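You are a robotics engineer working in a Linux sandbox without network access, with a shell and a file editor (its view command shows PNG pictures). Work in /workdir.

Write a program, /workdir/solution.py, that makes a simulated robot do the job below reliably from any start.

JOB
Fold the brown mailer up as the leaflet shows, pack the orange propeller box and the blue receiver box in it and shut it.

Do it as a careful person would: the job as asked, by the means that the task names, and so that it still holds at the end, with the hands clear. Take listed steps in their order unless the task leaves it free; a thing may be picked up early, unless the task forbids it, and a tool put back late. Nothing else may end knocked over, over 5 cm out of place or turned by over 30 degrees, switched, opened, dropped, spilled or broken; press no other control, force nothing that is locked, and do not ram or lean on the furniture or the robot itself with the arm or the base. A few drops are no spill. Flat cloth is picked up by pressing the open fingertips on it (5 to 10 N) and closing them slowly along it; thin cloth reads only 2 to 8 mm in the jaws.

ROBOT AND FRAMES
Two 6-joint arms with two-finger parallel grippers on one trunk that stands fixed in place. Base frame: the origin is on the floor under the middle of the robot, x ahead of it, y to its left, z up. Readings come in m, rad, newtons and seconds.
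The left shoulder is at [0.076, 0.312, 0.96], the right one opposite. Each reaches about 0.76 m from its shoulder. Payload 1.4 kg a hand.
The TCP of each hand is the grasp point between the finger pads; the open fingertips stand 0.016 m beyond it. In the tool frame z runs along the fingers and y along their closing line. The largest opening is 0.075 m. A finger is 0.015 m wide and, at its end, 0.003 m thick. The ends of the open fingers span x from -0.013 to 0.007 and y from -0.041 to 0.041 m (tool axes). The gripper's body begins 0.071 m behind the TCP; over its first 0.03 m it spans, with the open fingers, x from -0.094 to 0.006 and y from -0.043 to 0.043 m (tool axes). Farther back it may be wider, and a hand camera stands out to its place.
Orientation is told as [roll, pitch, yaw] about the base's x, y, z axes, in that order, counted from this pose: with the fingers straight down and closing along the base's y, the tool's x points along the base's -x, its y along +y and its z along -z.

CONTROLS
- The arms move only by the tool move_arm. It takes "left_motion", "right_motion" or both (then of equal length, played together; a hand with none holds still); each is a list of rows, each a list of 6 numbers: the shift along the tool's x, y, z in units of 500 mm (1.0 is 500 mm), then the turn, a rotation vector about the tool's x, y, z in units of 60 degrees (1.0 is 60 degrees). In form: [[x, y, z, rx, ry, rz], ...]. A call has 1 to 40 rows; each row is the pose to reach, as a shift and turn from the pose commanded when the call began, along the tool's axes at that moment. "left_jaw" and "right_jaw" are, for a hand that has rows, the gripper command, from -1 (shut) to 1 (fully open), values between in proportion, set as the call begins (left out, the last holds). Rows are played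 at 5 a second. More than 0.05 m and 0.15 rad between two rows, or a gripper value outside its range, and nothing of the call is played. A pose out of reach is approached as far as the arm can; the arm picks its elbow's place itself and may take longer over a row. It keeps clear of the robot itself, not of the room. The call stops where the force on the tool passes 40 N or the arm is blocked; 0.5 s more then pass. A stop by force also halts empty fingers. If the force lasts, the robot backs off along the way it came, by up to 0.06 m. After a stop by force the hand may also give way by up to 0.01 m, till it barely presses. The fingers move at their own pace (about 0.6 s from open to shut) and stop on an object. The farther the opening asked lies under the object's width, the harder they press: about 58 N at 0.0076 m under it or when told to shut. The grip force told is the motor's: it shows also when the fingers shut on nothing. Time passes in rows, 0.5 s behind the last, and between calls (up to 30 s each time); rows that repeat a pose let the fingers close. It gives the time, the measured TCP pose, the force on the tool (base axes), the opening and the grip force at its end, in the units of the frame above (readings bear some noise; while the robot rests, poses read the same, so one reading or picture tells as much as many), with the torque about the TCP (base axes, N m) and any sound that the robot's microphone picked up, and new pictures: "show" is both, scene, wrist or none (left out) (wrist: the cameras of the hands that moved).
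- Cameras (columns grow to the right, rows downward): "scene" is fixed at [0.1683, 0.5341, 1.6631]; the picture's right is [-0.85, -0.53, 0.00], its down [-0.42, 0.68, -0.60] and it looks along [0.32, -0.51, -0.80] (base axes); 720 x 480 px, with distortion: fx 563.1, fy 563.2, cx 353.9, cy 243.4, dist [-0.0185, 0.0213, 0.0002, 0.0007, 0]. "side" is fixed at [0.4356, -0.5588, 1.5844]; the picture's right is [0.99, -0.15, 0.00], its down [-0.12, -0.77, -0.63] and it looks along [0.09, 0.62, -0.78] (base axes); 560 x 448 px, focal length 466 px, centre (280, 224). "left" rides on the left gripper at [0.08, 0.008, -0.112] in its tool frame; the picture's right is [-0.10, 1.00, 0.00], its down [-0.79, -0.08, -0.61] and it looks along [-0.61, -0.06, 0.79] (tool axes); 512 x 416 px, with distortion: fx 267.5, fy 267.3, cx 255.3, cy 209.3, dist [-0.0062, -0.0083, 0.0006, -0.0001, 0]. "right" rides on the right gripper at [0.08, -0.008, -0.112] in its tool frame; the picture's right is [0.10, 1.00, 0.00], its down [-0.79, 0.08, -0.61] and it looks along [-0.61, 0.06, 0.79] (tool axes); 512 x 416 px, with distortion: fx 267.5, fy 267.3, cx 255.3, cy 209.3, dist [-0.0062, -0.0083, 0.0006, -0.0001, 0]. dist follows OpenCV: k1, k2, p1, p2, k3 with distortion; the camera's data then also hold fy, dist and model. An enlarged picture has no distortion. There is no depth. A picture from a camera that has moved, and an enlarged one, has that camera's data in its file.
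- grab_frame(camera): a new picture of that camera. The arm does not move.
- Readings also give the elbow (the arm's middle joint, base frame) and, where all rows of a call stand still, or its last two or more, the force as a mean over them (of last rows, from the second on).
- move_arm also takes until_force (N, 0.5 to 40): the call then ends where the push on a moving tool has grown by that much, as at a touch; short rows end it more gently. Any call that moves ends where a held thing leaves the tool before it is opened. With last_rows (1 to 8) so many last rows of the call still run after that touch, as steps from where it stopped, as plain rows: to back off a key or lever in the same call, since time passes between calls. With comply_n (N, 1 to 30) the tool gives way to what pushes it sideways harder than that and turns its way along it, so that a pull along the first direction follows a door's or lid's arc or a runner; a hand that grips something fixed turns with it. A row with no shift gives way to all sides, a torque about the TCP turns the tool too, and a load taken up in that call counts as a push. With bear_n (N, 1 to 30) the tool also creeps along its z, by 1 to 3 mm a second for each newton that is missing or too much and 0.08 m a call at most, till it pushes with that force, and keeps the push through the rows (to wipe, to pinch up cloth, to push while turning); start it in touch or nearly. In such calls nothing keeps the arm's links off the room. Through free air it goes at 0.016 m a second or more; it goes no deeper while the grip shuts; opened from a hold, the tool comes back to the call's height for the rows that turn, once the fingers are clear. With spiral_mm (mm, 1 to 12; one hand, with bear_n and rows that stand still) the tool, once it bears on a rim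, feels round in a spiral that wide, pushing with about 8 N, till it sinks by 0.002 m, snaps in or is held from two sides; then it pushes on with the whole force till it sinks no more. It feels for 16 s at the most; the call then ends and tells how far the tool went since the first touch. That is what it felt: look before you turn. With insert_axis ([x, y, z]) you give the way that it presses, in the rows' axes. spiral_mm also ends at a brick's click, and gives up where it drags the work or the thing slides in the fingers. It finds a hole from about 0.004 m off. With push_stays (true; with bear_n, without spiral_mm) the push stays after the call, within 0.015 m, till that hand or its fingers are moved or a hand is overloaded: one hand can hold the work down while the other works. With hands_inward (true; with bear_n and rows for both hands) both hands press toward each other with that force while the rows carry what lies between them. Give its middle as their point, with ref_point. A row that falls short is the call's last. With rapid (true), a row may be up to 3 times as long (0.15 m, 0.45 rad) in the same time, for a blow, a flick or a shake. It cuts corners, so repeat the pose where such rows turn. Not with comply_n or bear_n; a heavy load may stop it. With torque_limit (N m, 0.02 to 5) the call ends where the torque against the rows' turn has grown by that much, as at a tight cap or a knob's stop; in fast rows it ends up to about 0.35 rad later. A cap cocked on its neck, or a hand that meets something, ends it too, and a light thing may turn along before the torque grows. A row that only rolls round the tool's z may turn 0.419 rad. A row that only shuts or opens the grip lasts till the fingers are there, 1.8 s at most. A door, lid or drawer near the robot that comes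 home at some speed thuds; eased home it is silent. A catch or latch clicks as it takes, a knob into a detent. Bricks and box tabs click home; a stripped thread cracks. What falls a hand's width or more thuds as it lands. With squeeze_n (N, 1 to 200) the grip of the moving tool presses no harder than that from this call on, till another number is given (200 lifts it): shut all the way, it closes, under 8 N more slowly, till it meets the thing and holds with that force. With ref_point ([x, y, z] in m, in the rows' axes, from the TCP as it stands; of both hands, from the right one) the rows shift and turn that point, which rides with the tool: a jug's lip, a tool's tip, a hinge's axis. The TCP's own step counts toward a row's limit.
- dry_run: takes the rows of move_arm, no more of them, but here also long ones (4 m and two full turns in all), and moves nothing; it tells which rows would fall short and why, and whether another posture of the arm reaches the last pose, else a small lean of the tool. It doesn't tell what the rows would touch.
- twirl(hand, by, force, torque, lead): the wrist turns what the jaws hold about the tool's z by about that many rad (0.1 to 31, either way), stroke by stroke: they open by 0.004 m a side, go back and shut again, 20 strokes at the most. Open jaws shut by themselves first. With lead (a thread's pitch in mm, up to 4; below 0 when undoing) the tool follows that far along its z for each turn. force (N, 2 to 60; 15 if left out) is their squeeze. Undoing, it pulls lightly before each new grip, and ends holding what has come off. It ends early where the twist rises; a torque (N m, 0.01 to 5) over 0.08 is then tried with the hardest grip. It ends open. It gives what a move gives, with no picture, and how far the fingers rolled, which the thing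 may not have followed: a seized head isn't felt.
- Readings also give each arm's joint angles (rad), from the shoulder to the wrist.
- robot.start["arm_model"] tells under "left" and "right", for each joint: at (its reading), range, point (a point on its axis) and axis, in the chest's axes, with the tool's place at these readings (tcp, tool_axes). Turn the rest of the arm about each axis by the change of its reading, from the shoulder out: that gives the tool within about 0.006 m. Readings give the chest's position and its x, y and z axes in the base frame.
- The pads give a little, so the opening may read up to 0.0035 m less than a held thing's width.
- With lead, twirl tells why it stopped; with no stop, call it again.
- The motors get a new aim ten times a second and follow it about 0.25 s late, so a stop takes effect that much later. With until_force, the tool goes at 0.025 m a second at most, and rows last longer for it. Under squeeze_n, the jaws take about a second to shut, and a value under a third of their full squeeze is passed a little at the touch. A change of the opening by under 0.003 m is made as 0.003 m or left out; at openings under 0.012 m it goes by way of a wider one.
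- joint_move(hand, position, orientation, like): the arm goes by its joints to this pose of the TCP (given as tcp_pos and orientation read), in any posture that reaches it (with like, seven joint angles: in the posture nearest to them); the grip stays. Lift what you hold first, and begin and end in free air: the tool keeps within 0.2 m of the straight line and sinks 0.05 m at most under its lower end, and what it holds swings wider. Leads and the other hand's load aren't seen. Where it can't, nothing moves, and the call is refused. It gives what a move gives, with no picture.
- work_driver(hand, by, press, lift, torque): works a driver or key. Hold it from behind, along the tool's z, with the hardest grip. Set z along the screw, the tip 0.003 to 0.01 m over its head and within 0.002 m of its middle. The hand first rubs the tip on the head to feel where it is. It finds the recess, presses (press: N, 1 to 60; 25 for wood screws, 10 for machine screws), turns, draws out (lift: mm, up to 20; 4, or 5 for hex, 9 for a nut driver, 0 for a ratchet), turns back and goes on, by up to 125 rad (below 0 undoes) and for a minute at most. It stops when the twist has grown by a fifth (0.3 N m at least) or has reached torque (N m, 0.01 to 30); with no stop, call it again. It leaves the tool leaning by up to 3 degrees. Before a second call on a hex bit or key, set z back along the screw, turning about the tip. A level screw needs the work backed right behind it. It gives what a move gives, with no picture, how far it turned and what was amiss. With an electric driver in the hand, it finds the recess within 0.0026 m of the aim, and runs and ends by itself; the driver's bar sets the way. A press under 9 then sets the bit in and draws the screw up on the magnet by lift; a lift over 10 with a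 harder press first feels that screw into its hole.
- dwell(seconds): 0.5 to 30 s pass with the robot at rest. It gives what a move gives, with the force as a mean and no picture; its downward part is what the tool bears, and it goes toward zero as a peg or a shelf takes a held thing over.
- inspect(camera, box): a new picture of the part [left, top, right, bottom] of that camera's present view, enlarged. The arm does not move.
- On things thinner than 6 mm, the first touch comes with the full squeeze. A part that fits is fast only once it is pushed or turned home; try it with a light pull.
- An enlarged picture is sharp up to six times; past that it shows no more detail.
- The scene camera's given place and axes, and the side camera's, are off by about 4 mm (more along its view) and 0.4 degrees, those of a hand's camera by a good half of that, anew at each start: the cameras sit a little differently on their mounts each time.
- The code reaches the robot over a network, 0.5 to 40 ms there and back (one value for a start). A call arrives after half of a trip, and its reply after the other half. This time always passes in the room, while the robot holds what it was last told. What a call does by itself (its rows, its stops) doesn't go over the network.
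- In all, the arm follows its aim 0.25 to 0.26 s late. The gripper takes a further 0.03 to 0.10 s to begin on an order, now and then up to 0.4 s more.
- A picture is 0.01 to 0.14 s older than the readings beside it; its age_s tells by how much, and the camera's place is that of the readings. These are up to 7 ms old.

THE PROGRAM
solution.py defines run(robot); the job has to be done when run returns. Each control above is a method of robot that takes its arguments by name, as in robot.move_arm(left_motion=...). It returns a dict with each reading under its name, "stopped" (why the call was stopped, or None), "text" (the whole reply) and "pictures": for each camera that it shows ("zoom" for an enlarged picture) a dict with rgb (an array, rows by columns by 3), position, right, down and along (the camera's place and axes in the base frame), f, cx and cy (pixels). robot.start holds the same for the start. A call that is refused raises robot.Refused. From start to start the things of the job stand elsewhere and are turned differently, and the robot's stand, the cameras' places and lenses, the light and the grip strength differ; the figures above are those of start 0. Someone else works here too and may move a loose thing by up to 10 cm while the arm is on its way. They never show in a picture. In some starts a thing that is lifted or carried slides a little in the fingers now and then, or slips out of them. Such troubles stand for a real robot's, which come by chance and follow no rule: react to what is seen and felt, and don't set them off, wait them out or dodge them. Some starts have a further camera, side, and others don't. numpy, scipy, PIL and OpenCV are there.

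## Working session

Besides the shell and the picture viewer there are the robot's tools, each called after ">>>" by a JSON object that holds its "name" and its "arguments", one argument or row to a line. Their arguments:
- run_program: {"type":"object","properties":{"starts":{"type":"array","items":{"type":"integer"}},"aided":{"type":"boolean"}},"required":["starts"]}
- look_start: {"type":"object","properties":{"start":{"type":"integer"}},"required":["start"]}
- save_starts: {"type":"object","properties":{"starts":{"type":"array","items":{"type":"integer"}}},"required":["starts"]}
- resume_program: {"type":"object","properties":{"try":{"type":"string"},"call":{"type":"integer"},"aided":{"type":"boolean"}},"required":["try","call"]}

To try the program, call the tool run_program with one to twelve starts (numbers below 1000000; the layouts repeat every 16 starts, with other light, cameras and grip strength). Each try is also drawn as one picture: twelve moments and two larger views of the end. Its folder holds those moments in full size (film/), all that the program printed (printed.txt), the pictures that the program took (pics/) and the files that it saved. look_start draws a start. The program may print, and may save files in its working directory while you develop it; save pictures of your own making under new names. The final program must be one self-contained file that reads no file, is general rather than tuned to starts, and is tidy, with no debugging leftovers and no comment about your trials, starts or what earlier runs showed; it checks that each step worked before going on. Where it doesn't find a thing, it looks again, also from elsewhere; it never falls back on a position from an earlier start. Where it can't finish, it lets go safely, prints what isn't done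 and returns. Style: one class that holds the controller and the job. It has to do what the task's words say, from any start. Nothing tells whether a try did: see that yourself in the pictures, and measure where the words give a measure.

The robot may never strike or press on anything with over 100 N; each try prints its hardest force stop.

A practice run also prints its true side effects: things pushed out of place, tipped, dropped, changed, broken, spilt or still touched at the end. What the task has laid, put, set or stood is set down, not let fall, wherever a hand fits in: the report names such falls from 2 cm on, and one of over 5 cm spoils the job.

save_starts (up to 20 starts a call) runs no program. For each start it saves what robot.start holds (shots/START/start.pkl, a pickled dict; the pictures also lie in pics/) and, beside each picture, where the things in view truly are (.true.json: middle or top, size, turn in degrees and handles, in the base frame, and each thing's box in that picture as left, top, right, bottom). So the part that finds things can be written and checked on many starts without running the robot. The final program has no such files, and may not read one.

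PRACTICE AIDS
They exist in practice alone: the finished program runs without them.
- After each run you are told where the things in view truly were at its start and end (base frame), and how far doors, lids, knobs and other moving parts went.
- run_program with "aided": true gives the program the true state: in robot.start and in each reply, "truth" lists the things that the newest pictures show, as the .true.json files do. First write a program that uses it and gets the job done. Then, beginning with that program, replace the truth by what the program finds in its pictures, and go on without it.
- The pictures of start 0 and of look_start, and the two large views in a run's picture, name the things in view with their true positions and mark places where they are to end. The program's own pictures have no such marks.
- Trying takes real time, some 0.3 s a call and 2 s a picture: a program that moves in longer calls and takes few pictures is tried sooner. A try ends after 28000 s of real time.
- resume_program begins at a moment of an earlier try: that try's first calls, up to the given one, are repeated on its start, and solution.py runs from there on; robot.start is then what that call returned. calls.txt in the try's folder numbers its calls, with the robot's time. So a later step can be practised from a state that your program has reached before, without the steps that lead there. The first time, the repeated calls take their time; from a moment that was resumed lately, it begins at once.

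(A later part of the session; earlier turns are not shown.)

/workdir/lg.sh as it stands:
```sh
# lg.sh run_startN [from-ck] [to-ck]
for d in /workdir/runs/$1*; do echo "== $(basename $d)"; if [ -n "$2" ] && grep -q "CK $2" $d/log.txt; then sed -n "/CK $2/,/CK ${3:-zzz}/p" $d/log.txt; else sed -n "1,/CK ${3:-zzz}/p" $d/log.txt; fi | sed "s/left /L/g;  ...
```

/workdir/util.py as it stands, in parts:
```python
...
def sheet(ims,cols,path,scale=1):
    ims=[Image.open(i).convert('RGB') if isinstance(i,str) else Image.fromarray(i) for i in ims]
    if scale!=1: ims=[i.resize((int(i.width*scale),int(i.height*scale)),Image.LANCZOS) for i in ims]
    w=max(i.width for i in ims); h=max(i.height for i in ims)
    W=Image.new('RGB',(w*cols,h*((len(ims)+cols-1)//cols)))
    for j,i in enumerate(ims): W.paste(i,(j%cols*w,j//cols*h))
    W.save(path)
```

>>> {"name": "run_program", "arguments": {
  "starts": [26,28,29,30,16,18,20,21],
  "aided": true
}}

```text
start 26: the program ran to its end; ended at 1362 s after 816 calls; force stops 0; side effects: none; picture: runs/086_start26/film.png
truly, at the start (base frame, m): brown mailer middle [0.472, -0.019, 0.741], turned -93.0 degrees; orange propeller box middle [0.538, 0.252, 0.748], turned 76.0 degrees; brown mailer inside top [0.476, -0.019, 0.742], turned -93.0 degrees; blue receiver box middle [0.565, -0.236, 0.748], turned -60.0 degrees; quadcopter motor middle [0.384, -0.485, 0.754], turned -50.0 degrees; quadcopter motor middle [0.384, -0.42, 0.754], turned 30.0 degrees; scrap tray middle [0.519, 0.495, 0.755], turned -90.0 degrees; arm middle [0.456, 0.705, 0.763], turned -140.0 degrees; yellow flight battery middle [0.459, -0.415, 0.75], turned -78.0 degrees; gold thumb nut middle [0.509, 0.696, 0.768],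 turned -90.0 degrees; orange propeller middle [0.539, -0.415, 0.768], turned -95.0 degrees; top deck middle [0.509, 0.75, 0.766], turned -90.0 degrees; carbon bottom plate middle [0.509, 0.75, 0.754], turned -90.0 degrees; arm middle [0.562, 0.705, 0.763], turned -40.0 degrees; arm middle [0.456, 0.795, 0.763], turned 140.0 degrees; quadcopter frame middle [0.519, -0.656, 0.76], turned -90.0 degrees
truly, at the end (base frame, m): brown mailer middle [0.407, -0.028, 0.741], turned -94.0 degrees; orange propeller box middle [0.436, -0.028, 0.75], turned -94.0 degrees; brown mailer inside top [0.411, -0.028, 0.742], turned -94.0 degrees; blue receiver box middle [0.387, -0.026, 0.75], turned 87.0 degrees; quadcopter motor middle [0.384, -0.42, 0.754], turned 30.0 degrees; quadcopter motor middle [0.384, -0.485, 0.754], turned -50.0 degrees; yellow flight battery middle [0.459, -0.415, 0.75], turned -78.0 degrees; brown mailer right wall top middle [0.401, -0.111, 0.798], turned to 87.4 degrees (shut 90.0, open 0.0); brown mailer right outer wall middle [0.401, -0.113, 0.77], turned to 89.5 degrees (shut 90.0, open 0.0); brown mailer right inner wall middle [0.401, -0.108, 0.77], turned to 91.8 degrees (shut 90.0, open 0.0); brown mailer right lid wing middle [0.401, -0.105, 0.775], turned to 89.0 degrees (shut 90.0, open 0.0); orange propeller middle [0.539, -0.415, 0.768], turned -95.0 degrees; brown mailer left wall top middle [0.412, 0.056, 0.798], turned to 87.5 degrees (shut 90.0, open 0.0); brown mailer left front ear middle [0.383, 0.058, 0.768], turned to 89.4 degrees (shut 90.0, open 0.0); scrap tray middle [0.519, 0.495, 0.755], turned -90.0 degrees; brown mailer left outer wall middle [0.413, 0.058, 0.77], turned to 89.5 degrees (shut 90.0, open 0.0)
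truly, parts that move: brown mailer right inner wall turns from 90 (shut) to 0 (open) degrees: -0 at the start, -0.1 to 107 on the way, 91.8 at the end; brown mailer right front ear turns from 90 (shut) to 0 (open) degrees: -0 at the start, -19.1 to 147 on the way, 89.4 at the end; brown mailer right wall top turns from 90 (shut) to 0 (open) degrees: -0 at the start, -0.1 to 103.7 on the way, 87.4 at the end; brown mailer left inner wall turns from 90 (shut) to 0 (open) degrees: -0 at the start, -0.4 to 107.3 on the way, 91.8 at the end; brown mailer left front ear turns from 90 (shut) to 0 (open) degrees: -0 at the start, -19.1 to 149.5 on the way, 89.4 at the end; brown mailer right outer wall turns from 90 (shut) to 0 (open) degrees: -0 at the start, -0.2 to 91.7 on the way, 89.5 at the end; brown mailer left wall top turns from 90 (shut) to 0 (open) degrees: -0 at the start, -1.6 to 94.2 on the way, 87.5 at the end; brown mailer left outer wall turns from 90 (shut) to 0 (open) degrees: -0 at the start, -0.3 to 92.9 on the way, 89.5 at the end
OK

start 28: the program ran to its end; ended at 1280 s after 747 calls; force stops 0; side effects: none; picture: runs/086_start28/film.png
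truly, at the start (base frame, m): brown mailer middle [0.35, 0.031, 0.741], turned -78.0 degrees; orange propeller box middle [0.374, 0.308, 0.748], turned 120.0 degrees; brown mailer inside top [0.353, 0.031, 0.742], turned -78.0 degrees; blue receiver box middle [0.541, -0.143, 0.748], turned -100.0 degrees; orange propeller middle [0.439, -0.415, 0.768], turned -95.0 degrees; yellow flight battery middle [0.359, -0.415, 0.75], turned -78.0 degrees; quadcopter motor middle [0.284, -0.485, 0.754], turned -50.0 degrees; quadcopter motor middle [0.284, -0.42, 0.754], turned 30.0 degrees; blue propeller middle [0.494, -0.415, 0.768], turned -92.0 degrees; brown mailer left wall top middle [0.32, 0.173, 0.741], turned to -0.0 degrees (shut 90.0, open 0.0); brown mailer left outer wall middle [0.326, 0.143, 0.741], turned to -0.0 degrees (shut 90.0, open 0.0); brown mailer left inner wall middle [0.313, 0.202, 0.741], turned to -0.0 degrees (shut 90.0, open 0.0); brown mailer left front ear middle [0.252, 0.118, 0.741], turned to -0.0 degrees (shut 90.0, open 0.0); white aerial middle [0.549, -0.415, 0.79], turned -90.0 degrees; long peg board middle [0.494, -0.415, 0.755], turned -90.0 degrees; brown mailer left back ear middle [0.404, 0.15, 0.741], turned to 0.0 degrees (shut 90.0, open 0.0)
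truly, at the end (base frame, m): brown mailer middle [0.395, -0.024, 0.741], turned -92.0 degrees; orange propeller box middle [0.424, -0.023, 0.75], turned 88.0 degrees; blue receiver box middle [0.372, -0.025, 0.75], turned -91.0 degrees; quadcopter motor middle [0.284, -0.42, 0.754], turned 30.0 degrees; yellow flight battery middle [0.359, -0.415, 0.75], turned -78.0 degrees; orange propeller middle [0.439, -0.415, 0.768], turned -95.0 degrees; quadcopter motor middle [0.284, -0.485, 0.754], turned -50.0 degrees; blue propeller middle [0.494, -0.415, 0.768], turned -92.0 degrees; scrap tray middle [0.419, 0.495, 0.755], turned -90.0 degrees; brown mailer right wall top middle [0.391, -0.108, 0.798], turned to 88.2 degrees (shut 90.0, open 0.0); long peg board middle [0.494, -0.415, 0.755], turned -90.0 degrees; brown mailer right outer wall middle [0.391, -0.11, 0.77], turned to 89.5 degrees (shut 90.0, open 0.0); brown mailer right lid wing middle [0.391, -0.102, 0.775], turned to 89.0 degrees (shut 90.0, open 0.0); brown mailer right inner wall middle [0.391, -0.105, 0.77], turned to 91.1 degrees (shut 90.0, open 0.0); white aerial middle [0.549, -0.415, 0.79], turned -90.0 degrees; brown mailer left wall top middle [0.398, 0.059, 0.798], turned to 96.2 degrees (shut 90.0, open 0.0)
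truly, parts that move: brown mailer left wall top turns from 90 (shut) to 0 (open) degrees: -0 at the start, -1.1 to 96.2 on the way, 96.2 at the end; brown mailer left outer wall turns from 90 (shut) to 0 (open) degrees: -0 at the start, -0.2 to 92.5 on the way, 89.6 at the end; brown mailer left inner wall turns from 90 (shut) to 0 (open) degrees: -0 at the start, -0.1 to 103.5 on the way, 83.1 at the end; brown mailer left front ear turns from 90 (shut) to 0 (open) degrees: -0 at the start, -22.1 to 148.7 on the way, 89.4 at the end; brown mailer left back ear turns from 90 (shut) to 0 (open) degrees: 0 at the start, -18.2 to 142.6 on the way, 90.1 at the end; brown mailer right inner wall turns from 90 (shut) to 0 (open) degrees: -0 at the start, -0 to 107.4 on the way, 91.1 at the end; brown mailer right wall top turns from 90 (shut) to 0 (open) degrees: -0 at the start, -0.1 to 103.8 on the way, 88.2 at the end; brown mailer left lid wing turns from 90 (shut) to 0 (open) degrees: 0 at the start, 0 to 144.5 on the way, 89 at the end
OK

start 29: the program ran to its end; ended at 160 s after 100 calls; force stops 0; side effects: none; picture: runs/086_start29/film.png
truly, at the start (base frame, m): brown mailer middle [0.464, -0.135, 0.741], turned -177.0 degrees; orange propeller box middle [0.356, 0.14, 0.748], turned -14.0 degrees; brown mailer inside top [0.464, -0.139, 0.742], turned -177.0 degrees; blue receiver box middle [0.31, -0.366, 0.748], turned 97.0 degrees; brown mailer right front ear middle [0.355, -0.062, 0.741], turned to -0.0 degrees (shut 90.0, open 0.0); brown mailer right lid wing middle [0.373, -0.298, 0.741], turned to 0.0 degrees (shut 90.0, open 0.0); brown mailer right inner wall middle [0.289, -0.143, 0.741], turned to -0.0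 degrees (shut 90.0, open 0.0); brown mailer right wall top middle [0.319, -0.142, 0.741], turned to -0.0 degrees (shut 90.0, open 0.0); brown mailer right back ear middle [0.362, -0.217, 0.741], turned to 0.0 degrees (shut 90.0, open 0.0); brown mailer right outer wall middle [0.349, -0.14, 0.741], turned to -0.0 degrees (shut 90.0, open 0.0); brown mailer front wall middle [0.46, -0.056, 0.741], turned to 0.0 degrees (shut 90.0, open 0.0); brown mailer lid middle [0.471, -0.292, 0.741], turned to -0.0 degrees (shut 90.0, open 0.0); brown mailer back wall middle [0.468, -0.214, 0.741], turned to -0.0 degrees (shut 90.0, open 0.0); brown mailer tuck flap middle [0.475, -0.368, 0.741], turned to -0.0 degrees (shut 90.0, open 0.0); quadcopter motor middle [0.284, -0.57, 0.754], turned 30.0 degrees; yellow flight battery middle [0.359, -0.565, 0.75], turned -78.0 degrees
truly, at the end (base frame, m): brown mailer middle [0.464, -0.135, 0.741], turned -177.0 degrees; orange propeller box middle [0.357, 0.178, 0.748], turned 0.0 degrees; brown mailer inside top [0.464, -0.139, 0.742], turned -177.0 degrees; blue receiver box middle [0.31, -0.366, 0.748], turned 97.0 degrees; brown mailer right lid wing middle [0.373, -0.298, 0.741], turned to 0.0 degrees (shut 90.0, open 0.0); brown mailer lid middle [0.471, -0.292, 0.741], turned to -0.0 degrees (shut 90.0, open 0.0); scrap tray middle [0.419, 0.345, 0.755], turned -90.0 degrees; brown mailer back wall middle [0.468, -0.214, 0.741], turned to -0.0 degrees (shut 90.0, open 0.0); brown mailer right back ear middle [0.362, -0.217, 0.741], turned to 0.0 degrees (shut 90.0, open 0.0); brown mailer tuck flap middle [0.475, -0.368, 0.741], turned to -0.0 degrees (shut 90.0, open 0.0); brown mailer right outer wall middle [0.349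, -0.14, 0.741], turned to -0.0 degrees (shut 90.0, open 0.0); brown mailer left lid wing middle [0.57, -0.289, 0.741], turned to 0.0 degrees (shut 90.0, open 0.0); brown mailer right wall top middle [0.319, -0.142, 0.741], turned to -0.0 degrees (shut 90.0, open 0.0); brown mailer left back ear middle [0.573, -0.207, 0.741], turned to 0.0 degrees (shut 90.0, open 0.0); brown mailer right inner wall middle [0.289, -0.143, 0.741], turned to -0.0 degrees (shut 90.0, open 0.0); brown mailer left outer wall middle [0.578, -0.129, 0.741], turned to -0.0 degrees (shut 90.0, open 0.0)
truly, parts that move: brown mailer right front ear turns from 90 (shut) to 0 (open) degrees: -0 at the start, -0 to -0 on the way, -0 at the end; brown mailer right lid wing turns from 90 (shut) to 0 (open) degrees: 0 at the start, 0 to 0 on the way, 0 at the end; brown mailer right inner wall turns from 90 (shut) to 0 (open) degrees: -0 at the start, -0 to -0 on the way, -0 at the end; brown mailer right wall top turns from 90 (shut) to 0 (open) degrees: -0 at the start, -0 to -0 on the way, -0 at the end; brown mailer right back ear turns from 90 (shut) to 0 (open) degrees: 0 at the start, 0 to 0 on the way, 0 at the end; brown mailer right outer wall turns from 90 (shut) to 0 (open) degrees: -0 at the start, -0 to -0 on the way, -0 at the end; brown mailer front wall turns from 90 (shut) to 0 (open) degrees: 0 at the start, 0 to 0 on the way, 0 at the end; brown mailer lid turns from 90 (shut) to 0 (open) degrees: -0 at the start, -0 to -0 on the way, -0 at the end
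UNFINISHED clear_way the orange box is not to be seen

start 30: the program ran to its end; ended at 1318 s after 776 calls; force stops 0; side effects: none; picture: runs/086_start30/film.png
truly, at the start (base frame, m): brown mailer middle [0.47, -0.167, 0.741], turned -105.0 degrees; orange propeller box middle [0.652, 0.103, 0.748], turned 27.0 degrees; brown mailer inside top [0.474, -0.168, 0.742], turned -105.0 degrees; blue receiver box middle [0.472, -0.34, 0.75], turned 26.0 degrees; arm middle [0.456, 0.555, 0.763], turned -140.0 degrees; brown mailer right front ear middle [0.368, -0.249, 0.741], turned to -0.0 degrees (shut 90.0, open 0.0); gold thumb nut middle [0.509, 0.546, 0.768], turned -90.0 degrees; brown mailer right wall top middle [0.433, -0.307, 0.741], turned to 0.0 degrees (shut 90.0, open 0.0); brown mailer right outer wall middle [0.441, -0.277, 0.741], turned to -0.0 degrees (shut 90.0, open 0.0); brown mailer right inner wall middle [0.426, -0.336, 0.741], turned to -0.0 degrees (shut 90.0, open 0.0); brown mailer front wall middle [0.394, -0.147, 0.741], turned to -0.0 degrees (shut 90.0, open 0.0); scrap tray middle [0.519, 0.345, 0.755], turned -90.0 degrees; top deck middle [0.509, 0.6, 0.766], turned -90.0 degrees; carbon bottom plate middle [0.509, 0.6, 0.754], turned -90.0 degrees; arm middle [0.562, 0.555, 0.763], turned -40.0 degrees; arm middle [0.456, 0.645, 0.763], turned 140.0 degrees
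truly, at the end (base frame, m): brown mailer middle [0.41, -0.069, 0.741], turned -93.0 degrees; orange propeller box middle [0.439, -0.073, 0.75], turned -94.0 degrees; brown mailer inside top [0.414, -0.069, 0.742], turned -93.0 degrees; blue receiver box middle [0.396, -0.065, 0.75], turned 87.0 degrees; brown mailer right wall top middle [0.405, -0.153, 0.798], turned to 89.5 degrees (shut 90.0, open 0.0); brown mailer right outer wall middle [0.405, -0.155, 0.77], turned to 89.5 degrees (shut 90.0, open 0.0); brown mailer right lid wing middle [0.405, -0.147, 0.775], turned to 89.0 degrees (shut 90.0, open 0.0); brown mailer right inner wall middle [0.405, -0.15, 0.77], turned to 89.8 degrees (shut 90.0, open 0.0); scrap tray middle [0.519, 0.345, 0.755], turned -90.0 degrees; arm middle [0.456, 0.555, 0.763], turned -140.0 degrees; brown mailer lid middle [0.41, -0.069, 0.796], turned to 91.2 degrees (shut 90.0, open 0.0); brown mailer front wall middle [0.359, -0.066, 0.769], turned to 89.3 degrees (shut 90.0, open 0.0); brown mailer tuck flap middle [0.361, -0.066, 0.768], turned to 88.3 degrees (shut 90.0, open 0.0); quadcopter motor middle [0.384, -0.57, 0.754], turned 30.0 degrees; yellow flight battery middle [0.459, -0.565, 0.75], turned -78.0 degrees; gold thumb nut middle [0.509, 0.546, 0.768], turned -90.0 degrees
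truly, parts that move: brown mailer right front ear turns from 90 (shut) to 0 (open) degrees: -0 at the start, -17 to 146.3 on the way, 89.4 at the end; brown mailer right wall top turns from 90 (shut) to 0 (open) degrees: 0 at the start, -0.2 to 103.6 on the way, 89.5 at the end; brown mailer right outer wall turns from 90 (shut) to 0 (open) degrees: -0 at the start, -0.2 to 91.5 on the way, 89.5 at the end; brown mailer right inner wall turns from 90 (shut) to 0 (open) degrees: -0 at the start, -0.2 to 107.2 on the way, 89.8 at the end; brown mailer front wall turns from 90 (shut) to 0 (open) degrees: -0 at the start, -0.1 to 145.5 on the way, 89.3 at the end; brown mailer right back ear turns from 90 (shut) to 0 (open) degrees: 0.5 at the start, -19.8 to 142.7 on the way, 89.4 at the end; brown mailer back wall turns from 90 (shut) to 0 (open) degrees: 0 at the start, -0.2 to 149.2 on the way, 91.1 at the end; brown mailer left inner wall turns from 90 (shut) to 0 (open) degrees: 0 at the start, -0.1 to 106.9 on the way, 85.5 at the end
OK

start 16: the program ran to its end; ended at 1039 s after 622 calls; force stops 0; side effects: none; picture: runs/086_start16/film.png
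truly, at the start (base frame, m): brown mailer middle [0.483, 0.06, 0.741], turned -116.0 degrees; orange propeller box middle [0.571, 0.349, 0.748], turned -163.0 degrees; brown mailer inside top [0.487, 0.058, 0.742], turned -116.0 degrees; blue receiver box middle [0.527, -0.27, 0.748], turned 140.0 degrees; quadcopter motor middle [0.434, -0.42, 0.754], turned 30.0 degrees; quadcopter motor middle [0.434, -0.485, 0.754], turned -50.0 degrees; yellow flight battery middle [0.509, -0.415, 0.75], turned -78.0 degrees; arm middle [0.506, 0.705, 0.763], turned -140.0 degrees; orange propeller middle [0.589, -0.415, 0.768], turned -95.0 degrees; scrap tray middle [0.569, 0.495, 0.755], turned -90.0 degrees; gold thumb nut middle [0.559, 0.696, 0.768], turned -90.0 degrees; blue propeller middle [0.644, -0.415, 0.768], turned -92.0 degrees; quadcopter frame middle [0.569, -0.656, 0.76], turned -90.0 degrees; brown mailer left front ear middle [0.46, 0.189, 0.741], turned to -0.0 degrees (shut 90.0, open 0.0)
truly, at the end (base frame, m): brown mailer middle [0.452, 0.072, 0.741], turned -87.0 degrees; orange propeller box middle [0.483, 0.073, 0.75], turned 93.0 degrees; brown mailer inside top [0.456, 0.072, 0.742], turned -87.0 degrees; blue receiver box middle [0.523, -0.268, 0.773], turned 142.0 degrees; brown mailer left lid wing middle [0.518, 0.174, 0.845], turned to 0.1 degrees (shut 90.0, open 0.0); brown mailer left wall top middle [0.448, 0.155, 0.798], turned to 88.0 degrees (shut 90.0, open 0.0); brown mailer left outer wall middle [0.448, 0.158, 0.77], turned to 89.5 degrees (shut 90.0, open 0.0); brown mailer left inner wall middle [0.448, 0.153, 0.77], turned to 91.3 degrees (shut 90.0, open 0.0); brown mailer left back ear middle [0.477, 0.157, 0.768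], turned to 89.4 degrees (shut 90.0, open 0.0); brown mailer tuck flap middle [0.548, 0.077, 0.915], turned to 7.3 degrees (shut 90.0, open 0.0); brown mailer lid middle [0.522, 0.075, 0.844], turned to -21.3 degrees (shut 90.0, open 0.0); brown mailer front wall middle [0.401, 0.069, 0.769], turned to 89.4 degrees (shut 90.0, open 0.0); yellow flight battery middle [0.509, -0.415, 0.75], turned -78.0 degrees; brown mailer back wall middle [0.503, 0.074, 0.77], turned to 89.3 degrees (shut 90.0, open 0.0); brown mailer right lid wing middle [0.528, -0.023, 0.845], turned to 0.2 degrees (shut 90.0, open 0.0); orange propeller middle [0.589, -0.415, 0.768], turned -95.0 degrees
truly, parts that move: brown mailer left front ear turns from 90 (shut) to 0 (open) degrees: -0 at the start, -17.6 to 148.4 on the way, 89.4 at the end; brown mailer right inner wall turns from 90 (shut) to 0 (open) degrees: -0 at the start, -0 to 106.7 on the way, 92.4 at the end; brown mailer front wall turns from 90 (shut) to 0 (open) degrees: 0 at the start, 0 to 145.7 on the way, 89.4 at the end; brown mailer left inner wall turns from 90 (shut) to 0 (open) degrees: -0 at the start, -0.5 to 107.5 on the way, 91.3 at the end; brown mailer left wall top turns from 90 (shut) to 0 (open) degrees: -0 at the start, -2.9 to 94.9 on the way, 88 at the end; brown mailer right wall top turns from 90 (shut) to 0 (open) degrees: -0 at the start, -2.4 to 103.7 on the way, 86.8 at the end; brown mailer left outer wall turns from 90 (shut) to 0 (open) degrees: -0 at the start, -2.3 to 92.9 on the way, 89.5 at the end; brown mailer left back ear turns from 90 (shut) to 0 (open) degrees: 0 at the start, -18.2 to 142.8 on the way, 89.4 at the end
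UNFINISHED pack the blue box is not to be seen

start 18: the program ran to its end; ended at 306 s after 155 calls; force stops 0; side effects: none; picture: runs/086_start18/film.png
truly, at the start (base frame, m): brown mailer middle [0.392, -0.06, 0.741], turned -84.0 degrees; orange propeller box middle [0.579, 0.179, 0.748], turned 143.0 degrees; brown mailer inside top [0.396, -0.06, 0.742], turned -84.0 degrees; blue receiver box middle [0.53, -0.328, 0.748], turned -76.0 degrees; quadcopter motor middle [0.334, -0.57, 0.754], turned 30.0 degrees; quadcopter motor middle [0.334, -0.635, 0.754], turned -50.0 degrees; yellow flight battery middle [0.409, -0.565, 0.75], turned -78.0 degrees; orange propeller middle [0.489, -0.565, 0.768], turned -95.0 degrees; arm middle [0.406, 0.555, 0.763], turned -140.0 degrees; gold thumb nut middle [0.459, 0.546, 0.768], turned -90.0 degrees; blue propeller middle [0.544, -0.565, 0.768], turned -92.0 degrees; scrap tray middle [0.469, 0.345, 0.755], turned -90.0 degrees; long peg board middle [0.544, -0.565, 0.755], turned -90.0 degrees; top deck middle [0.459, 0.6, 0.766], turned -90.0 degrees; white aerial middle [0.599, -0.565, 0.79], turned -90.0 degrees; carbon bottom plate middle [0.459, 0.6, 0.754], turned -90.0 degrees
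truly, at the end (base frame, m): brown mailer middle [0.396, -0.014, 0.741], turned -175.0 degrees; orange propeller box middle [0.579, 0.179, 0.748], turned 143.0 degrees; brown mailer inside top [0.396, -0.018, 0.742], turned -175.0 degrees; blue receiver box middle [0.53, -0.328, 0.748], turned -76.0 degrees; brown mailer left front ear middle [0.495, 0.073, 0.741], turned to -0.0 degrees (shut 90.0, open 0.0); brown mailer lid middle [0.41, -0.171, 0.741], turned to 0.0 degrees (shut 90.0, open 0.0); brown mailer tuck flap middle [0.416, -0.246, 0.741], turned to 0.2 degrees (shut 90.0, open 0.0); brown mailer left lid wing middle [0.508, -0.163, 0.741], turned to 0.3 degrees (shut 90.0, open 0.0); brown mailer left outer wall middle [0.51, -0.004, 0.741], turned to 0.0 degrees (shut 90.0, open 0.0); brown mailer left wall top middle [0.541, -0.001, 0.741], turned to 0.3 degrees (shut 90.0, open 0.0); brown mailer left inner wall middle [0.571, 0.002, 0.741], turned to 0.1 degrees (shut 90.0, open 0.0); brown mailer front wall middle [0.389, 0.065, 0.741], turned to 0.0 degrees (shut 90.0, open 0.0); brown mailer back wall middle [0.403, -0.093, 0.741], turned to -0.0 degrees (shut 90.0, open 0.0); brown mailer left back ear middle [0.508, -0.082, 0.741], turned to 0.2 degrees (shut 90.0, open 0.0); brown mailer right lid wing middle [0.312, -0.181, 0.741], turned to 0.2 degrees (shut 90.0, open 0.0); brown mailer right back ear middle [0.298, -0.1, 0.741], turned to 0.2 degrees (shut 90.0, open 0.0)
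truly, parts that move: brown mailer right inner wall turns from 90 (shut) to 0 (open) degrees: -0 at the start, -0 to -0 on the way, -0 at the end; brown mailer right front ear turns from 90 (shut) to 0 (open) degrees: -0 at the start, -0 to 0.1 on the way, 0.1 at the end; brown mailer right wall top turns from 90 (shut) to 0 (open) degrees: -0 at the start, -0 to -0 on the way, -0 at the end; brown mailer right outer wall turns from 90 (shut) to 0 (open) degrees: -0 at the start, -0 to -0 on the way, -0 at the end; brown mailer left inner wall turns from 90 (shut) to 0 (open) degrees: -0 at the start, -0 to 0.1 on the way, 0.1 at the end; brown mailer right back ear turns from 90 (shut) to 0 (open) degrees: 0 at the start, 0 to 0.2 on the way, 0.2 at the end; brown mailer left wall top turns from 90 (shut) to 0 (open) degrees: -0 at the start, -0.1 to 0.4 on the way, 0.3 at the end; brown mailer left back ear turns from 90 (shut) to 0 (open) degrees: 0 at the start, 0 to 0.2 on the way, 0.2 at the end
UNFINISHED raise_front the left arm cannot reach

start 20: the program ran to its end; ended at 1303 s after 760 calls; force stops 0; side effects: none; picture: runs/086_start20/film.png
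truly, at the start (base frame, m): brown mailer middle [0.464, -0.021, 0.741], turned -173.0 degrees; orange propeller box middle [0.525, 0.203, 0.748], turned 83.0 degrees; brown mailer inside top [0.465, -0.025, 0.742], turned -173.0 degrees; blue receiver box middle [0.522, -0.341, 0.748], turned 143.0 degrees; quadcopter motor middle [0.334, -0.52, 0.754], turned 30.0 degrees; quadcopter motor middle [0.334, -0.585, 0.754], turned -50.0 degrees; arm middle [0.406, 0.605, 0.763], turned -140.0 degrees; yellow flight battery middle [0.409, -0.515, 0.75], turned -78.0 degrees; gold thumb nut middle [0.459, 0.596, 0.768], turned -90.0 degrees; orange propeller middle [0.489, -0.515, 0.768], turned -95.0 degrees; top deck middle [0.459, 0.65, 0.766], turned -90.0 degrees; scrap tray middle [0.469, 0.395, 0.755], turned -90.0 degrees; carbon bottom plate middle [0.459, 0.65, 0.754], turned -90.0 degrees; arm middle [0.512, 0.605, 0.763], turned -40.0 degrees; arm middle [0.406, 0.695, 0.763], turned 140.0 degrees; gold thumb nut middle [0.459, 0.704, 0.768], turned -90.0 degrees
truly, at the end (base frame, m): brown mailer middle [0.406, -0.041, 0.741], turned -94.0 degrees; orange propeller box middle [0.434, -0.044, 0.75], turned -94.0 degrees; blue receiver box middle [0.384, -0.039, 0.75], turned -93.0 degrees; scrap tray middle [0.469, 0.395, 0.755], turned -90.0 degrees; quadcopter motor middle [0.334, -0.52, 0.754], turned 30.0 degrees; brown mailer right wall top middle [0.399, -0.124, 0.798], turned to 88.5 degrees (shut 90.0, open 0.0); brown mailer right outer wall middle [0.399, -0.127, 0.77], turned to 89.5 degrees (shut 90.0, open 0.0); yellow flight battery middle [0.409, -0.515, 0.75], turned -78.0 degrees; brown mailer right lid wing middle [0.4, -0.118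, 0.775], turned to 89.0 degrees (shut 90.0, open 0.0); brown mailer right inner wall middle [0.4, -0.122, 0.77], turned to 90.8 degrees (shut 90.0, open 0.0); orange propeller middle [0.489, -0.515, 0.768], turned -95.0 degrees; quadcopter motor middle [0.334, -0.585, 0.754], turned -50.0 degrees; arm middle [0.406, 0.605, 0.763], turned -140.0 degrees; brown mailer left wall top middle [0.412, 0.043, 0.798], turned to 95.6 degrees (shut 90.0, open 0.0); brown mailer left front ear middle [0.383, 0.045, 0.768], turned to 89.4 degrees (shut 90.0, open 0.0); brown mailer lid middle [0.406, -0.041, 0.796], turned to 91.2 degrees (shut 90.0, open 0.0)
truly, parts that move: brown mailer right lid wing turns from 90 (shut) to 0 (open) degrees: 0 at the start, 0 to 145.7 on the way, 89 at the end; brown mailer tuck flap turns from 90 (shut) to 0 (open) degrees: -0 at the start, -0 to 125.1 on the way, 88.3 at the end; brown mailer right back ear turns from 90 (shut) to 0 (open) degrees: 0 at the start, -17.2 to 142 on the way, 89.5 at the end; brown mailer lid turns from 90 (shut) to 0 (open) degrees: -0 at the start, -59.4 to 91.3 on the way, 91.2 at the end; brown mailer right inner wall turns from 90 (shut) to 0 (open) degrees: -0 at the start, -0.2 to 106.2 on the way, 90.8 at the end; brown mailer front wall turns from 90 (shut) to 0 (open) degrees: 0 at the start, 0 to 145.3 on the way, 89.3 at the end; brown mailer left front ear turns from 90 (shut) to 0 (open) degrees: -0 at the start, -15 to 145.2 on the way, 89.4 at the end; brown mailer left outer wall turns from 90 (shut) to 0 (open) degrees: -0 at the start, -0.2 to 92.8 on the way, 89.6 at the end
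OK

start 21: the program ran to its end; ended at 1221 s after 725 calls; force stops 1, the hardest at 40 N; side effects: none; picture: runs/086_start21/film.png
truly, at the start (base frame, m): brown mailer middle [0.447, 0.033, 0.741], turned 57.0 degrees; orange propeller box middle [0.423, 0.302, 0.748], turned -111.0 degrees; brown mailer inside top [0.443, 0.035, 0.742], turned 57.0 degrees; blue receiver box middle [0.594, -0.22, 0.748], turned -137.0 degrees; quadcopter motor middle [0.284, -0.47, 0.754], turned 30.0 degrees; quadcopter motor middle [0.284, -0.535, 0.754], turned -50.0 degrees; yellow flight battery middle [0.359, -0.465, 0.75], turned -78.0 degrees; orange propeller middle [0.439, -0.465, 0.768], turned -95.0 degrees; arm middle [0.356, 0.655, 0.763], turned -140.0 degrees; blue propeller middle [0.494, -0.465, 0.768], turned -92.0 degrees; scrap tray middle [0.419, 0.445, 0.755], turned -90.0 degrees; long peg board middle [0.494, -0.465, 0.755], turned -90.0 degrees; gold thumb nut middle [0.409, 0.646, 0.768], turned -90.0 degrees; white aerial middle [0.549, -0.465, 0.79], turned -90.0 degrees; top deck middle [0.409, 0.7, 0.766], turned -90.0 degrees; carbon bottom plate middle [0.409, 0.7, 0.754], turned -90.0 degrees
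truly, at the end (base frame, m): brown mailer middle [0.399, -0.027, 0.741], turned -93.0 degrees; orange propeller box middle [0.429, -0.026, 0.75], turned -93.0 degrees; brown mailer inside top [0.403, -0.027, 0.742], turned -93.0 degrees; blue receiver box middle [0.387, -0.025, 0.75], turned -93.0 degrees; quadcopter motor middle [0.284, -0.47, 0.754], turned 30.0 degrees; yellow flight battery middle [0.359, -0.465, 0.75], turned -78.0 degrees; scrap tray middle [0.419, 0.445, 0.755], turned -90.0 degrees; orange propeller middle [0.439, -0.465, 0.768], turned -95.0 degrees; quadcopter motor middle [0.284, -0.535, 0.754], turned -50.0 degrees; brown mailer right wall top middle [0.394, -0.111, 0.798], turned to 89.7 degrees (shut 90.0, open 0.0); blue propeller middle [0.494, -0.465, 0.768], turned -92.0 degrees; brown mailer right outer wall middle [0.394, -0.113, 0.77], turned to 89.5 degrees (shut 90.0, open 0.0); brown mailer right lid wing middle [0.394, -0.105, 0.775], turned to 89.0 degrees (shut 90.0, open 0.0); brown mailer right inner wall middle [0.394, -0.108, 0.77], turned to 89.5 degrees (shut 90.0, open 0.0); long peg board middle [0.494, -0.465, 0.755], turned -90.0 degrees; white aerial middle [0.549, -0.465, 0.79], turned -90.0 degrees
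truly, parts that move: brown mailer right lid wing turns from 90 (shut) to 0 (open) degrees: 0 at the start, 0 to 140.7 on the way, 89 at the end; brown mailer tuck flap turns from 90 (shut) to 0 (open) degrees: -0 at the start, -0 to 123.3 on the way, 88.3 at the end; brown mailer lid turns from 90 (shut) to 0 (open) degrees: -0 at the start, -60.6 to 91.2 on the way, 91.2 at the end; brown mailer right back ear turns from 90 (shut) to 0 (open) degrees: 0 at the start, -21.4 to 140.1 on the way, 89.4 at the end; brown mailer left inner wall turns from 90 (shut) to 0 (open) degrees: -0 at the start, -0.4 to 108.8 on the way, 90.6 at the end; brown mailer back wall turns from 90 (shut) to 0 (open) degrees: -0 at the start, -0.2 to 149.8 on the way, 91.2 at the end; brown mailer right outer wall turns from 90 (shut) to 0 (open) degrees: -0 at the start, -0.3 to 92.1 on the way, 89.5 at the end; brown mailer right wall top turns from 90 (shut) to 0 (open) degrees: -0 at the start, -1.2 to 103.6 on the way, 89.7 at the end
OK
```

```bash
cd /workdir; sh lg.sh 086_start29; sh lg.sh 086_start18; sh lg.sh 086_start16 roll_sides; for s in 26 28 30 20 21; do sh lg.sh 086_start$s pack | grep -v "stood\|wing off\| 73 r\| 78 r\| 84 r\| 88 r\|laid\| off r"|cut -c1-110; done
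```

```text
== 086_start29
sights 24 worst [ri27, le59, ri62]
CK prepare 51 t 101.0
56 box blue 0.41 0.44 [0.7 2.8] 0
66 box orange 0.32 0.35 [-1.2  4. ] 1
69 box orange 0.54 0.32 [-1.9  4.8] 0
74 gripped orange l 96,-281,4 e 1,0,0 F 1,1,0 w 37 box -6,-5,-4 tilt 0
76 over orange l 92,-320,27 e 0,0,-1 F -1,0,-1 w 37 box -3,-6,-4 tilt 1
78 down orange l 92,-320,4 e 1,0,1 F 1,-1,4 w 37 box -4,-6,-5 tilt 0
UNFINISHED the orange box is not to be seen
{}
== 086_start18
sights 26 worst [ri68, le70, le71]
CK prepare 53 t 104.3
58 box blue 0.53 0.48 [-1.9  1.8] 2
63 box orange 0.62 0.48 [-1.2  2.3] 0
68 box blue 0.54 0.47 [-1.8  1.8] 2
CK clear_way 73 t 129.2
WARN 126 [left, right] {gap: 999.0, shelf: 109.76, slack: -0.02}
WARN 129 [left, right] {gap: 999.0, shelf: 59.91, slack: -0.05}
128 INTERRUPTED the Larm cannot reach [raise_front:1421, slide_blank:866, watch:732, stand_by:729, travel:548]
WARN 129 [left] {gap: 999.0, shelf: 107.97, slack: -0.02}
WARN 130 [left] {gap: 999.0, shelf: 107.97, slack: -0.02}
WARN 133 [left, right] {gap: 999.0, shelf: 100.11, slack: -0.05}
132 INTERRUPTED the Larm cannot reach [recover:1535, vantages:635, travel:548, play:1648, play:427]
WARN 133 [left] {gap: 999.0, shelf: 108.27, slack: -0.01}
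WARN 134 [left] {gap: 999.0, shelf: 108.27, slack: -0.01}
WARN 137 [left, right] {gap: 999.0, shelf: 100.11, slack: -0.04}
136 INTERRUPTED the Larm cannot reach [recover:1535, vantages:635, travel:548, play:1648, play:427]
WARN 137 [left] {gap: 999.0, shelf: 108.54, slack: -0.0}
WARN 138 [left] {gap: 999.0, shelf: 108.54, slack: -0.0}
WARN 141 [left, right] {gap: 999.0, shelf: 100.11, slack: -0.03}
WARN 153 [left, right] {gap: 999.0, shelf: 109.81, slack: -0.02}
WARN 156 [left, right] {gap: 999.0, shelf: 59.91, slack: -0.05}
155 INTERRUPTED the Larm cannot reach [raise_front:1421, slide_blank:866, watch:732, stand_by:729, travel:548]
UNFINISHED the Larm cannot reach
{}
== 086_start16
CK roll_sides 531 t 917.9
537 packed orange 0,0,0,0
542 box orange 0.64 0.37 [ 5.2 -0.2] 1
545 box orange 0.72 0.30 [3.4 3. ] 1
549 gripped orange l -274,134,4 e 0,0,0 F 0,1,2 w 37 box 3,-2,-6 tilt 0
552 over orange l -1,5,78 e -1,-1,0 F -1,-2,0 w 37 box 0,-3,-6 tilt 1
554 down orange l 0,6,5 e 0,0,1 F 1,2,2 w 37 box 0,-2,-6 tilt 0
559 pushed l 0,11,8 e 0,0,0 F -1,-1,1 w 0
565 packed orange 121,133,49,86
570 packed blue 0,0,0,0
575 box blue 0.51 0.41 [3.5 0.7] 1
578 box blue 0.55 0.22 [ 0.5 15.6] 89
583 packed blue 0,0,0,0
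588 box blue 0.50 0.41 [3.3 0.8] 0
591 box blue 0.57 0.21 [2.4 2.1] 1
595 gripped blue r 342,58,5 e -1,-1,1 F 1,1,0 w 16 box -5,3,-28 tilt 91
602 packed blue 0,0,0,0
607 box blue 0.46 0.14 [  8.4 -15. ] -31
612 box blue 0.48 0.10 [ 10.  -18.8] -21
617 box blue 0.49 0.14 [  8.4 -13.3] -33
622 box blue 0.41 0.08 [  8.  -11.4] -32
UNFINISHED the blue box is not to be seen
{front: 89, back: 89, lid: -21, tuck: 7, Lfront ear: 89, Lback ear: 89, Louter: 90, Ltop: 88, Linner: 91, Rfront ear: 89, Rback ear: 89, Router: 90, R
== 086_start26
CK pack 630 t 1058.7
{blue: (0,-18,2, 180), orange: (-2,30,2, 0)}
647 pinched l -18,24,191 e 0,1,1 F -1,-1,0 w 1 | 9,6 | 0,1,0,0
659 borne l -16,52,187 e 2,11,13 F -1,-1,6 w 1 | 2,36 | 0,9,0,7
662 look ici 0.29 [-0.6  0.3] -1 {lid: -10}
665 look ici 0.33 [-1.7  0.5] -1 {lid: -10}
682 pinched r 18,53,189 e 0,-1,-3 F 0,1,0 w 1 | -7,21 | -1,2,0,0
693 borne r 17,51,182 e -1,10,9 F 2,0,5 w 1 | -12,43 | -2,2,0,0
CK fold_wings 708 t 1205.0
{blue: (1,-20,2, 180), orange: (-2,29,2, 0)}
713 pinched r 20,53,189 e 2,-1,-2 F 0,-2,0 w 1 | -7,23 | -1,2,0,0
723 borne r 17,52,182 e -1,11,9 F 2,0,6 w 1 | -13,44 | -2,1,0,0
728 bent r 17,59,161 e -1,0,6 F -1,0,2 w 1 | -14,94 | -1,1,0,7
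CK fold_tuck 737 t 1249.2
{blue: (1,-20,2, -179), orange: (-2,30,2, 0)}
759 bow r 1,-3,115 e 1,-7,-1 F 1,-2,0 w 60 | 36,93 | -1,1,-1,0
762 look eci 0.38 [ 1.  -0.7] 0 {tuck: 23}
762 along 28
767 wedged r -1,-7,118 e -1,1,-2 F -1,2,1 w 31 | 36,115 | -1,1,0,0
774 swung r 0,-19,107 e 0,0,-2 F 0,1,1 w 31 | 48,114 | -1,1,0,0
779 swung r 1,-32,77 e 1,-1,-2 F -2,1,1 w 31 | 71,111 | -1,1,0,0
782 look eci 0.37 [ 0.5 -1.5] 0 
785 look eci 0.50 [ 0.2 -1.7] 0 
800 look eici 0.40 [ 0.1 -1.9] 0 {tuck: 7}
807 pressed r 2,-32,57 e 2,-1,2 F 0,0,12 w 0 | 91,88 | 0,2,0,0
CK shut 815 t 1354.3
{front: 89, back: 91, lid: 92, tuck: 88, Lfront ear: 89, Lback ear: 90, Louter: 90, Ltop: 88, Linner: 92, Lwin
== 086_start28
CK pack 582 t 1003.4
{blue: (3,-22,2, 2), orange: (-1,31,2, 180)}
598 pinched l -19,33,192 e -1,1,0 F 1,1,1 w 1 | 4,11 | -1,0,0,0
608 borne l -18,50,185 e 0,9,11 F -1,-1,5 w 1 | -11,42 | 0,0,0,0
626 pinched r 18,54,188 e 0,0,-3 F 0,-1,-1 w 1 | -7,22 | -2,-1,0,0
636 borne r 17,51,182 e -1,10,8 F 2,0,6 w 1 | -12,44 | -2,-2,0,0
CK fold_wings 649 t 1132.3
{blue: (3,-23,2, 2), orange: (-1,29,2, 180)}
654 pinched r 18,52,189 e 0,-1,-3 F 0,0,1 w 1 | -7,21 | -1,-1,-1,0
665 borne r 16,51,182 e -2,10,9 F 2,0,5 w 1 | -13,44 | -2,-2,-1,0
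669 bent r 17,60,161 e -1,1,6 F 0,0,3 w 1 | -16,96 | -3,-1,0,6
CK fold_tuck 677 t 1174.9
{blue: (2,-23,2, 1), orange: (-2,29,2, 180)}
699 bow r 0,-1,116 e 0,-4,0 F 1,-2,2 w 60 | 30,98 | -1,-1,0,0
701 look ei 0.37 [ 0.8 -1.2] 0 {tuck: 7, Ltop: -6, Linner: 6}
703 look ei 0.40 [ 0.2 -1.5] 0 {tuck: 7, Ltop: -6, Linner: 6}
703 along 39
708 wedged r 1,4,113 e 1,-1,-1 F 0,-1,2 w 43 | 29,118 | 0,0,-1,0
712 look ei 0.49 [0.8 1.6] 0 {Ltop: -6, Linner: 7}
714 swung r 0,-13,93 e 0,-2,-2 F 0,1,2 w 43 | 49,120 | -1,-2,0,0
716 look ei 0.54 [1.  1.6] 0 {Ltop: -6, Linner: 7}
718 swung r 0,-21,68 e 0,-1,-2 F 0,1,2 w 43 | 71,120 | -1,0,0,0
720 look ei 0.62 [0.9 1.1] 0 {Ltop: -6, Linner: 7}
733 look ei 0.56 [2.3 0.7] 0 {Ltop: -6, Linner: 7}
740 pressed r 1,-31,57 e 1,-1,3 F 1,0,11 w 0 | 91,88 | -2,-1,0,0
746 look ei 0.55 [ 2.5 -0. ] 0 {tuck: 10, Ltop: -6, Linner: 7}
CK shut 746 t 1274.0
{front: 89, back: 91, lid: 91, tuck: 88, Lfront ear: 89, Lback ear: 90, Louter: 90, Ltop: 96, Linner: 83, Lwin
== 086_start30
CK pack 607 t 1028.0
{blue: (-1,-13,2, -179), orange: (2,30,2, -1)}
624 pinched l -18,34,192 e 0,1,0 F 0,0,-1 w 1 | 4,11 | -2,2,0,0
635 borne l -17,50,185 e 1,9,11 F -2,0,5 w 1 | -12,43 | -2,1,0,0
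654 pinched r 18,56,191 e 0,-1,0 F 1,0,0 w 1 | -9,24 | -3,2,-1,0
664 borne r 17,52,184 e -1,11,11 F 3,0,5 w 1 | -14,45 | -4,1,-1,0
CK fold_wings 677 t 1163.6
{blue: (-1,-13,2, -179), orange: (1,30,2, -1)}
682 pinched r 18,59,191 e 0,-1,1 F -1,0,1 w 1 | -11,26 | -3,2,0,0
692 borne r 17,52,185 e -1,11,11 F 1,1,6 w 1 | -13,45 | -3,2,0,0
696 bent r 17,61,162 e -1,2,6 F 1,0,1 w 1 | -15,96 | -5,2,0,8
CK fold_tuck 704 t 1208.6
{blue: (-1,-13,2, -179), orange: (1,30,2, -1)}
726 bow r 1,-2,118 e 1,-5,2 F 1,-4,2 w 60 | 31,93 | -3,1,0,0
728 look ei 0.38 [ 3.5 -1. ] 0 
730 look ei 0.36 [-0.1 -4.4] 1 
730 along 34
735 wedged r 2,2,115 e 0,-3,3 F -1,0,2 w 38 | 32,116 | 0,4,-1,0
741 swung r 0,-13,99 e 0,-4,2 F 0,0,2 w 38 | 48,117 | -3,1,0,0
745 swung r -1,-20,72 e -1,-1,0 F 0,0,0 w 38 | 71,117 | -4,7,0,0
747 look ei 0.45 [ 3.1 -1. ] 0 {tuck: 10}
768 pressed r -1,-31,57 e -1,0,5 F 2,0,10 w 0 | 91,88 | -3,1,0,0
CK shut 775 t 1311.3
{front: 89, back: 91, lid: 91, tuck: 88, Lfront ear: 89, Lback ear: 90, Louter: 90, Ltop: 94, Linner: 86, Lwin
== 086_start20
CK pack 586 t 1003.9
{blue: (1,-19,2, 1), orange: (1,31,2, 0)}
597 look eic 0.50 [-1.  -3.2] 0 
602 pinched l -18,34,192 e 0,0,0 F 0,1,0 w 1 | 4,11 | 1,2,0,0
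612 borne l -17,50,185 e 1,9,11 F -3,0,5 w 1 | -11,42 | 2,2,0,0
625 look eic 0.46 [-0.5 -2.4] 0 
630 pinched r 19,59,191 e 1,0,1 F 1,0,0 w 1 | -10,24 | -1,3,0,0
641 borne r 18,53,185 e 0,12,11 F 2,1,4 w 1 | -13,45 | -1,3,-1,0
CK fold_wings 655 t 1139.3
{blue: (1,-20,2, 1), orange: (0,30,2, 1)}
660 pinched r 20,59,190 e 2,0,0 F 0,0,1 w 1 | -9,25 | 0,4,0,0
670 borne r 19,53,184 e 1,12,10 F 2,-1,5 w 1 | -12,44 | -1,4,0,0
675 bent r 19,61,162 e 1,3,7 F 1,0,3 w 1 | -15,95 | -1,3,0,7
CK fold_tuck 683 t 1185.4
{blue: (1,-20,2, 1), orange: (0,30,2, 1)}
702 look ic 0.54 [ 0.5 -2.4] -1 {Ltop: -6, Linner: 6}
705 bow r 3,-2,117 e 3,-5,2 F 2,-3,0 w 60 | 32,92 | 1,2,1,0
708 look eci 0.36 [-0.1 -2.3] 0 {Ltop: -6, Linner: 6}
711 look eci 0.36 [-1.9 -4.9] 0 {Ltop: -6, Linner: 6}
711 along 33
716 wedged r 3,2,113 e 1,-3,2 F -1,0,1 w 38 | 35,116 | 2,5,0,0
721 look eci 0.46 [ 0.7 -2.9] 1 {Ltop: -7, Linner: 6}
723 swung r 0,-8,97 e 2,-3,0 F -1,1,2 w 38 | 48,125 | -1,3,-1,0
726 look eci 0.44 [ 0.6 -3. ] 0 {Ltop: -7, Linner: 6}
728 swung r -1,-15,73 e 1,-1,0 F -1,1,0 w 38 | 69,124 | -1,7,0,0
731 look eci 0.44 [ 0.4 -3.2] 0 {tuck: -9, Ltop: -6, Linner: 6}
745 look eic 0.49 [-0.2 -3. ] 0 {tuck: -11, Ltop: -6, Linner: 6}
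752 pressed r 1,-30,58 e 1,1,5 F 0,0,10 w 0 | 91,88 | 0,3,0,0
759 look eic 0.54 [-0.4 -3.5] 0 {tuck: 10, Ltop: -6, Linner: 6}
CK shut 759 t 1296.4
{front: 89, back: 91, lid: 91, tuck: 88, Lfront ear: 89, Lback ear: 90, Louter: 90, Ltop: 96, Linner: 84, Lwin
== 086_start21
CK pack 544 t 927.2
{blue: (-2,-11,2, 0), orange: (-4,31,2, 0)}
556 look eici 0.46 [-1.8  1.7] 0 
561 pinched l -18,34,192 e 0,1,1 F 0,2,2 w 1 | 4,12 | 2,-2,1,0
572 borne l -18,51,184 e 0,10,11 F -1,-1,5 w 1 | -12,44 | 2,-2,1,0
575 look ici 0.40 [-1.3  3. ] -1 
587 look eici 0.47 [-1.6  2.1] 0 
592 pinched r 18,57,191 e 0,0,-1 F -1,0,1 w 1 | -8,23 | 2,-2,0,0
602 borne r 17,51,184 e -1,10,10 F 1,-1,5 w 1 | -11,43 | 2,-2,0,0
605 look eci 0.47 [-1.9  1.3] 0 
617 look eici 0.46 [-1.8  2.5] 0 
CK fold_wings 617 t 1063.1
{blue: (-2,-12,2, -1), orange: (-2,30,2, -1)}
622 pinched r 18,56,193 e 0,1,1 F -1,2,2 w 1 | -9,24 | 2,-3,-1,0
632 borne r 18,52,185 e 0,11,11 F 0,0,6 w 1 | -13,45 | 2,-3,0,0
635 look eci 0.49 [-2.2  1.6] 0 
637 bent r 17,61,161 e -1,2,5 F 2,-1,2 w 1 | -17,96 | 0,-1,-1,6
646 look eici 0.49 [-1.4  2.1] 0 
CK fold_tuck 646 t 1107.8
{blue: (-2,-12,2, -1), orange: (-2,30,2, -1)}
665 look ici 0.44 [-1.   2.8] -1 
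668 bow r 2,0,116 e 2,-3,1 F 1,-2,0 w 60 | 28,97 | 1,-2,0,0
671 look eci 0.35 [-1.9  3.3] -1 
674 look eci 0.37 [-2.8  2.8] 0 
674 along 40
679 wedged r 3,4,112 e 2,-1,1 F -1,1,3 w 43 | 28,116 | 3,-3,0,0
684 look eci 0.46 [-1.4  1.3] 0 
686 swung r 0,-6,93 e 0,2,1 F -2,2,1 w 44 | 44,123 | 1,-1,0,0
689 look eci 0.52 [-1.2  1.6] 0 
691 swung r 0,-16,64 e 0,1,2 F 0,0,2 w 44 | 70,123 | 1,-1,0,0
694 look eci 0.52 [-1.7  1.4] 0 
709 look eici 0.47 [-2.   0.9] 0 {tuck: -8}
716 pressed r 0,-31,55 e 0,0,4 F 0,-1,6 w 0 | 91,88 | 2,-1,0,0
724 look eici 0.56 [-2.1  1.4] 0 
CK shut 724 t 1214.0
{front: 89, back: 91, lid: 91, tuck: 88, Lfront ear: 89, Lback ear: 90, Louter: 90, Ltop: 89, Linner: 91, Lwin
```

```bash
cd /workdir && cat sh.py; grep -n "" runs/086_start16/calls.txt | sed -n '586,596p' | tr '\n' ';'; ls runs/086_start16/pics/*.png | tail -42 | xargs -n1 basename | tr '\n' ' '; ls runs/086_start29/pics/*.png | tail -18 | xargs -n1 basename | tr '\n' ' '
```

```text
import sys
from util import *
d=sorted(glob.glob('runs/*'))[-1] if sys.argv[1]=='-' else glob.glob(f'runs/{sys.argv[1]}*')[0]
fs=sorted(glob.glob(d+'/pics/*'+(sys.argv[5] if len(sys.argv)>5 else '')+'*.png')); sel=[fs[i] for i in eval(sys.argv[2])] if sys.argv[2][0]=='[' else eval('fs['+sys.argv[2]+']'); print([os.path.basename(f) for f in sel])
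px=int(sys.argv[4]) if len(sys.argv)>4 else 400
ims=[Image.open(f).convert('RGB') for f in sel]; ims=[np.array(i.resize((px,int(px*i.height/i.width)),Image.LANCZOS)) for i in ims]
sheet(ims,int(sys.argv[3]),'v/a.png')
586:586 999.6 s grab_frame;587:587 999.7 s grab_frame;588:588 999.7 s grab_frame;589:589 1001.7 s move_arm;590:590 1004.9 s move_arm;591:591 1004.9 s grab_frame;592:592 1006.7 s move_arm;593:593 1008.4 s move_arm;594:594 1012.8 s move_arm;595:595 1012.8 s inspect;596:596 1014.1 s move_arm;610_right.png 611_zoom.png 612_zoom.png 614_left.png 615_right.png 616_zoom.png 617_zoom.png 620_scene.png 621_right.png 622_left.png 623_side.png 626_right.png 628_left.png 629_right.png 630_zoom.png 631_zoom.png 633_scene.png 634_right.png 635_left.png 636_side.png 639_right.png 643_zoom.png 647_left.png 648_right.png 649_zoom.png 650_zoom.png 652_scene.png 653_right.png 654_left.png 655_side.png 657_scene.png 658_right.png 659_left.png 660_side.png 662_scene.png 663_right.png 664_left.png 665_side.png 667_scene.png 668_right.png 669_left.png 670_side.png 092_zoom.png 094_zoom.png 099_scene.png 100_right.png 101_left.png 102_side.png 104_scene.png 105_right.png 106_left.png 107_side.png 109_scene.png 110_right.png 111_left.png 112_side.png 114_scene.png 115_right.png 116_left.png 117_side.png 
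```

```bash
cd /workdir && python - <<'E'
from util import *
import glob
fs=[glob.glob(f'runs/086_start16/pics/{n}_*.png')[0] for n in (626,639,643,654)]+[glob.glob(f'runs/086_start29/pics/{n:03d}_*.png')[0] for n in (99,102,106,104,109,111,112,114)]
sheet([np.array(Image.open(f).convert('RGB').resize((350,270),Image.LANCZOS)) for f in fs],4,'v/a.png')
E
```

```text
(no output)
```

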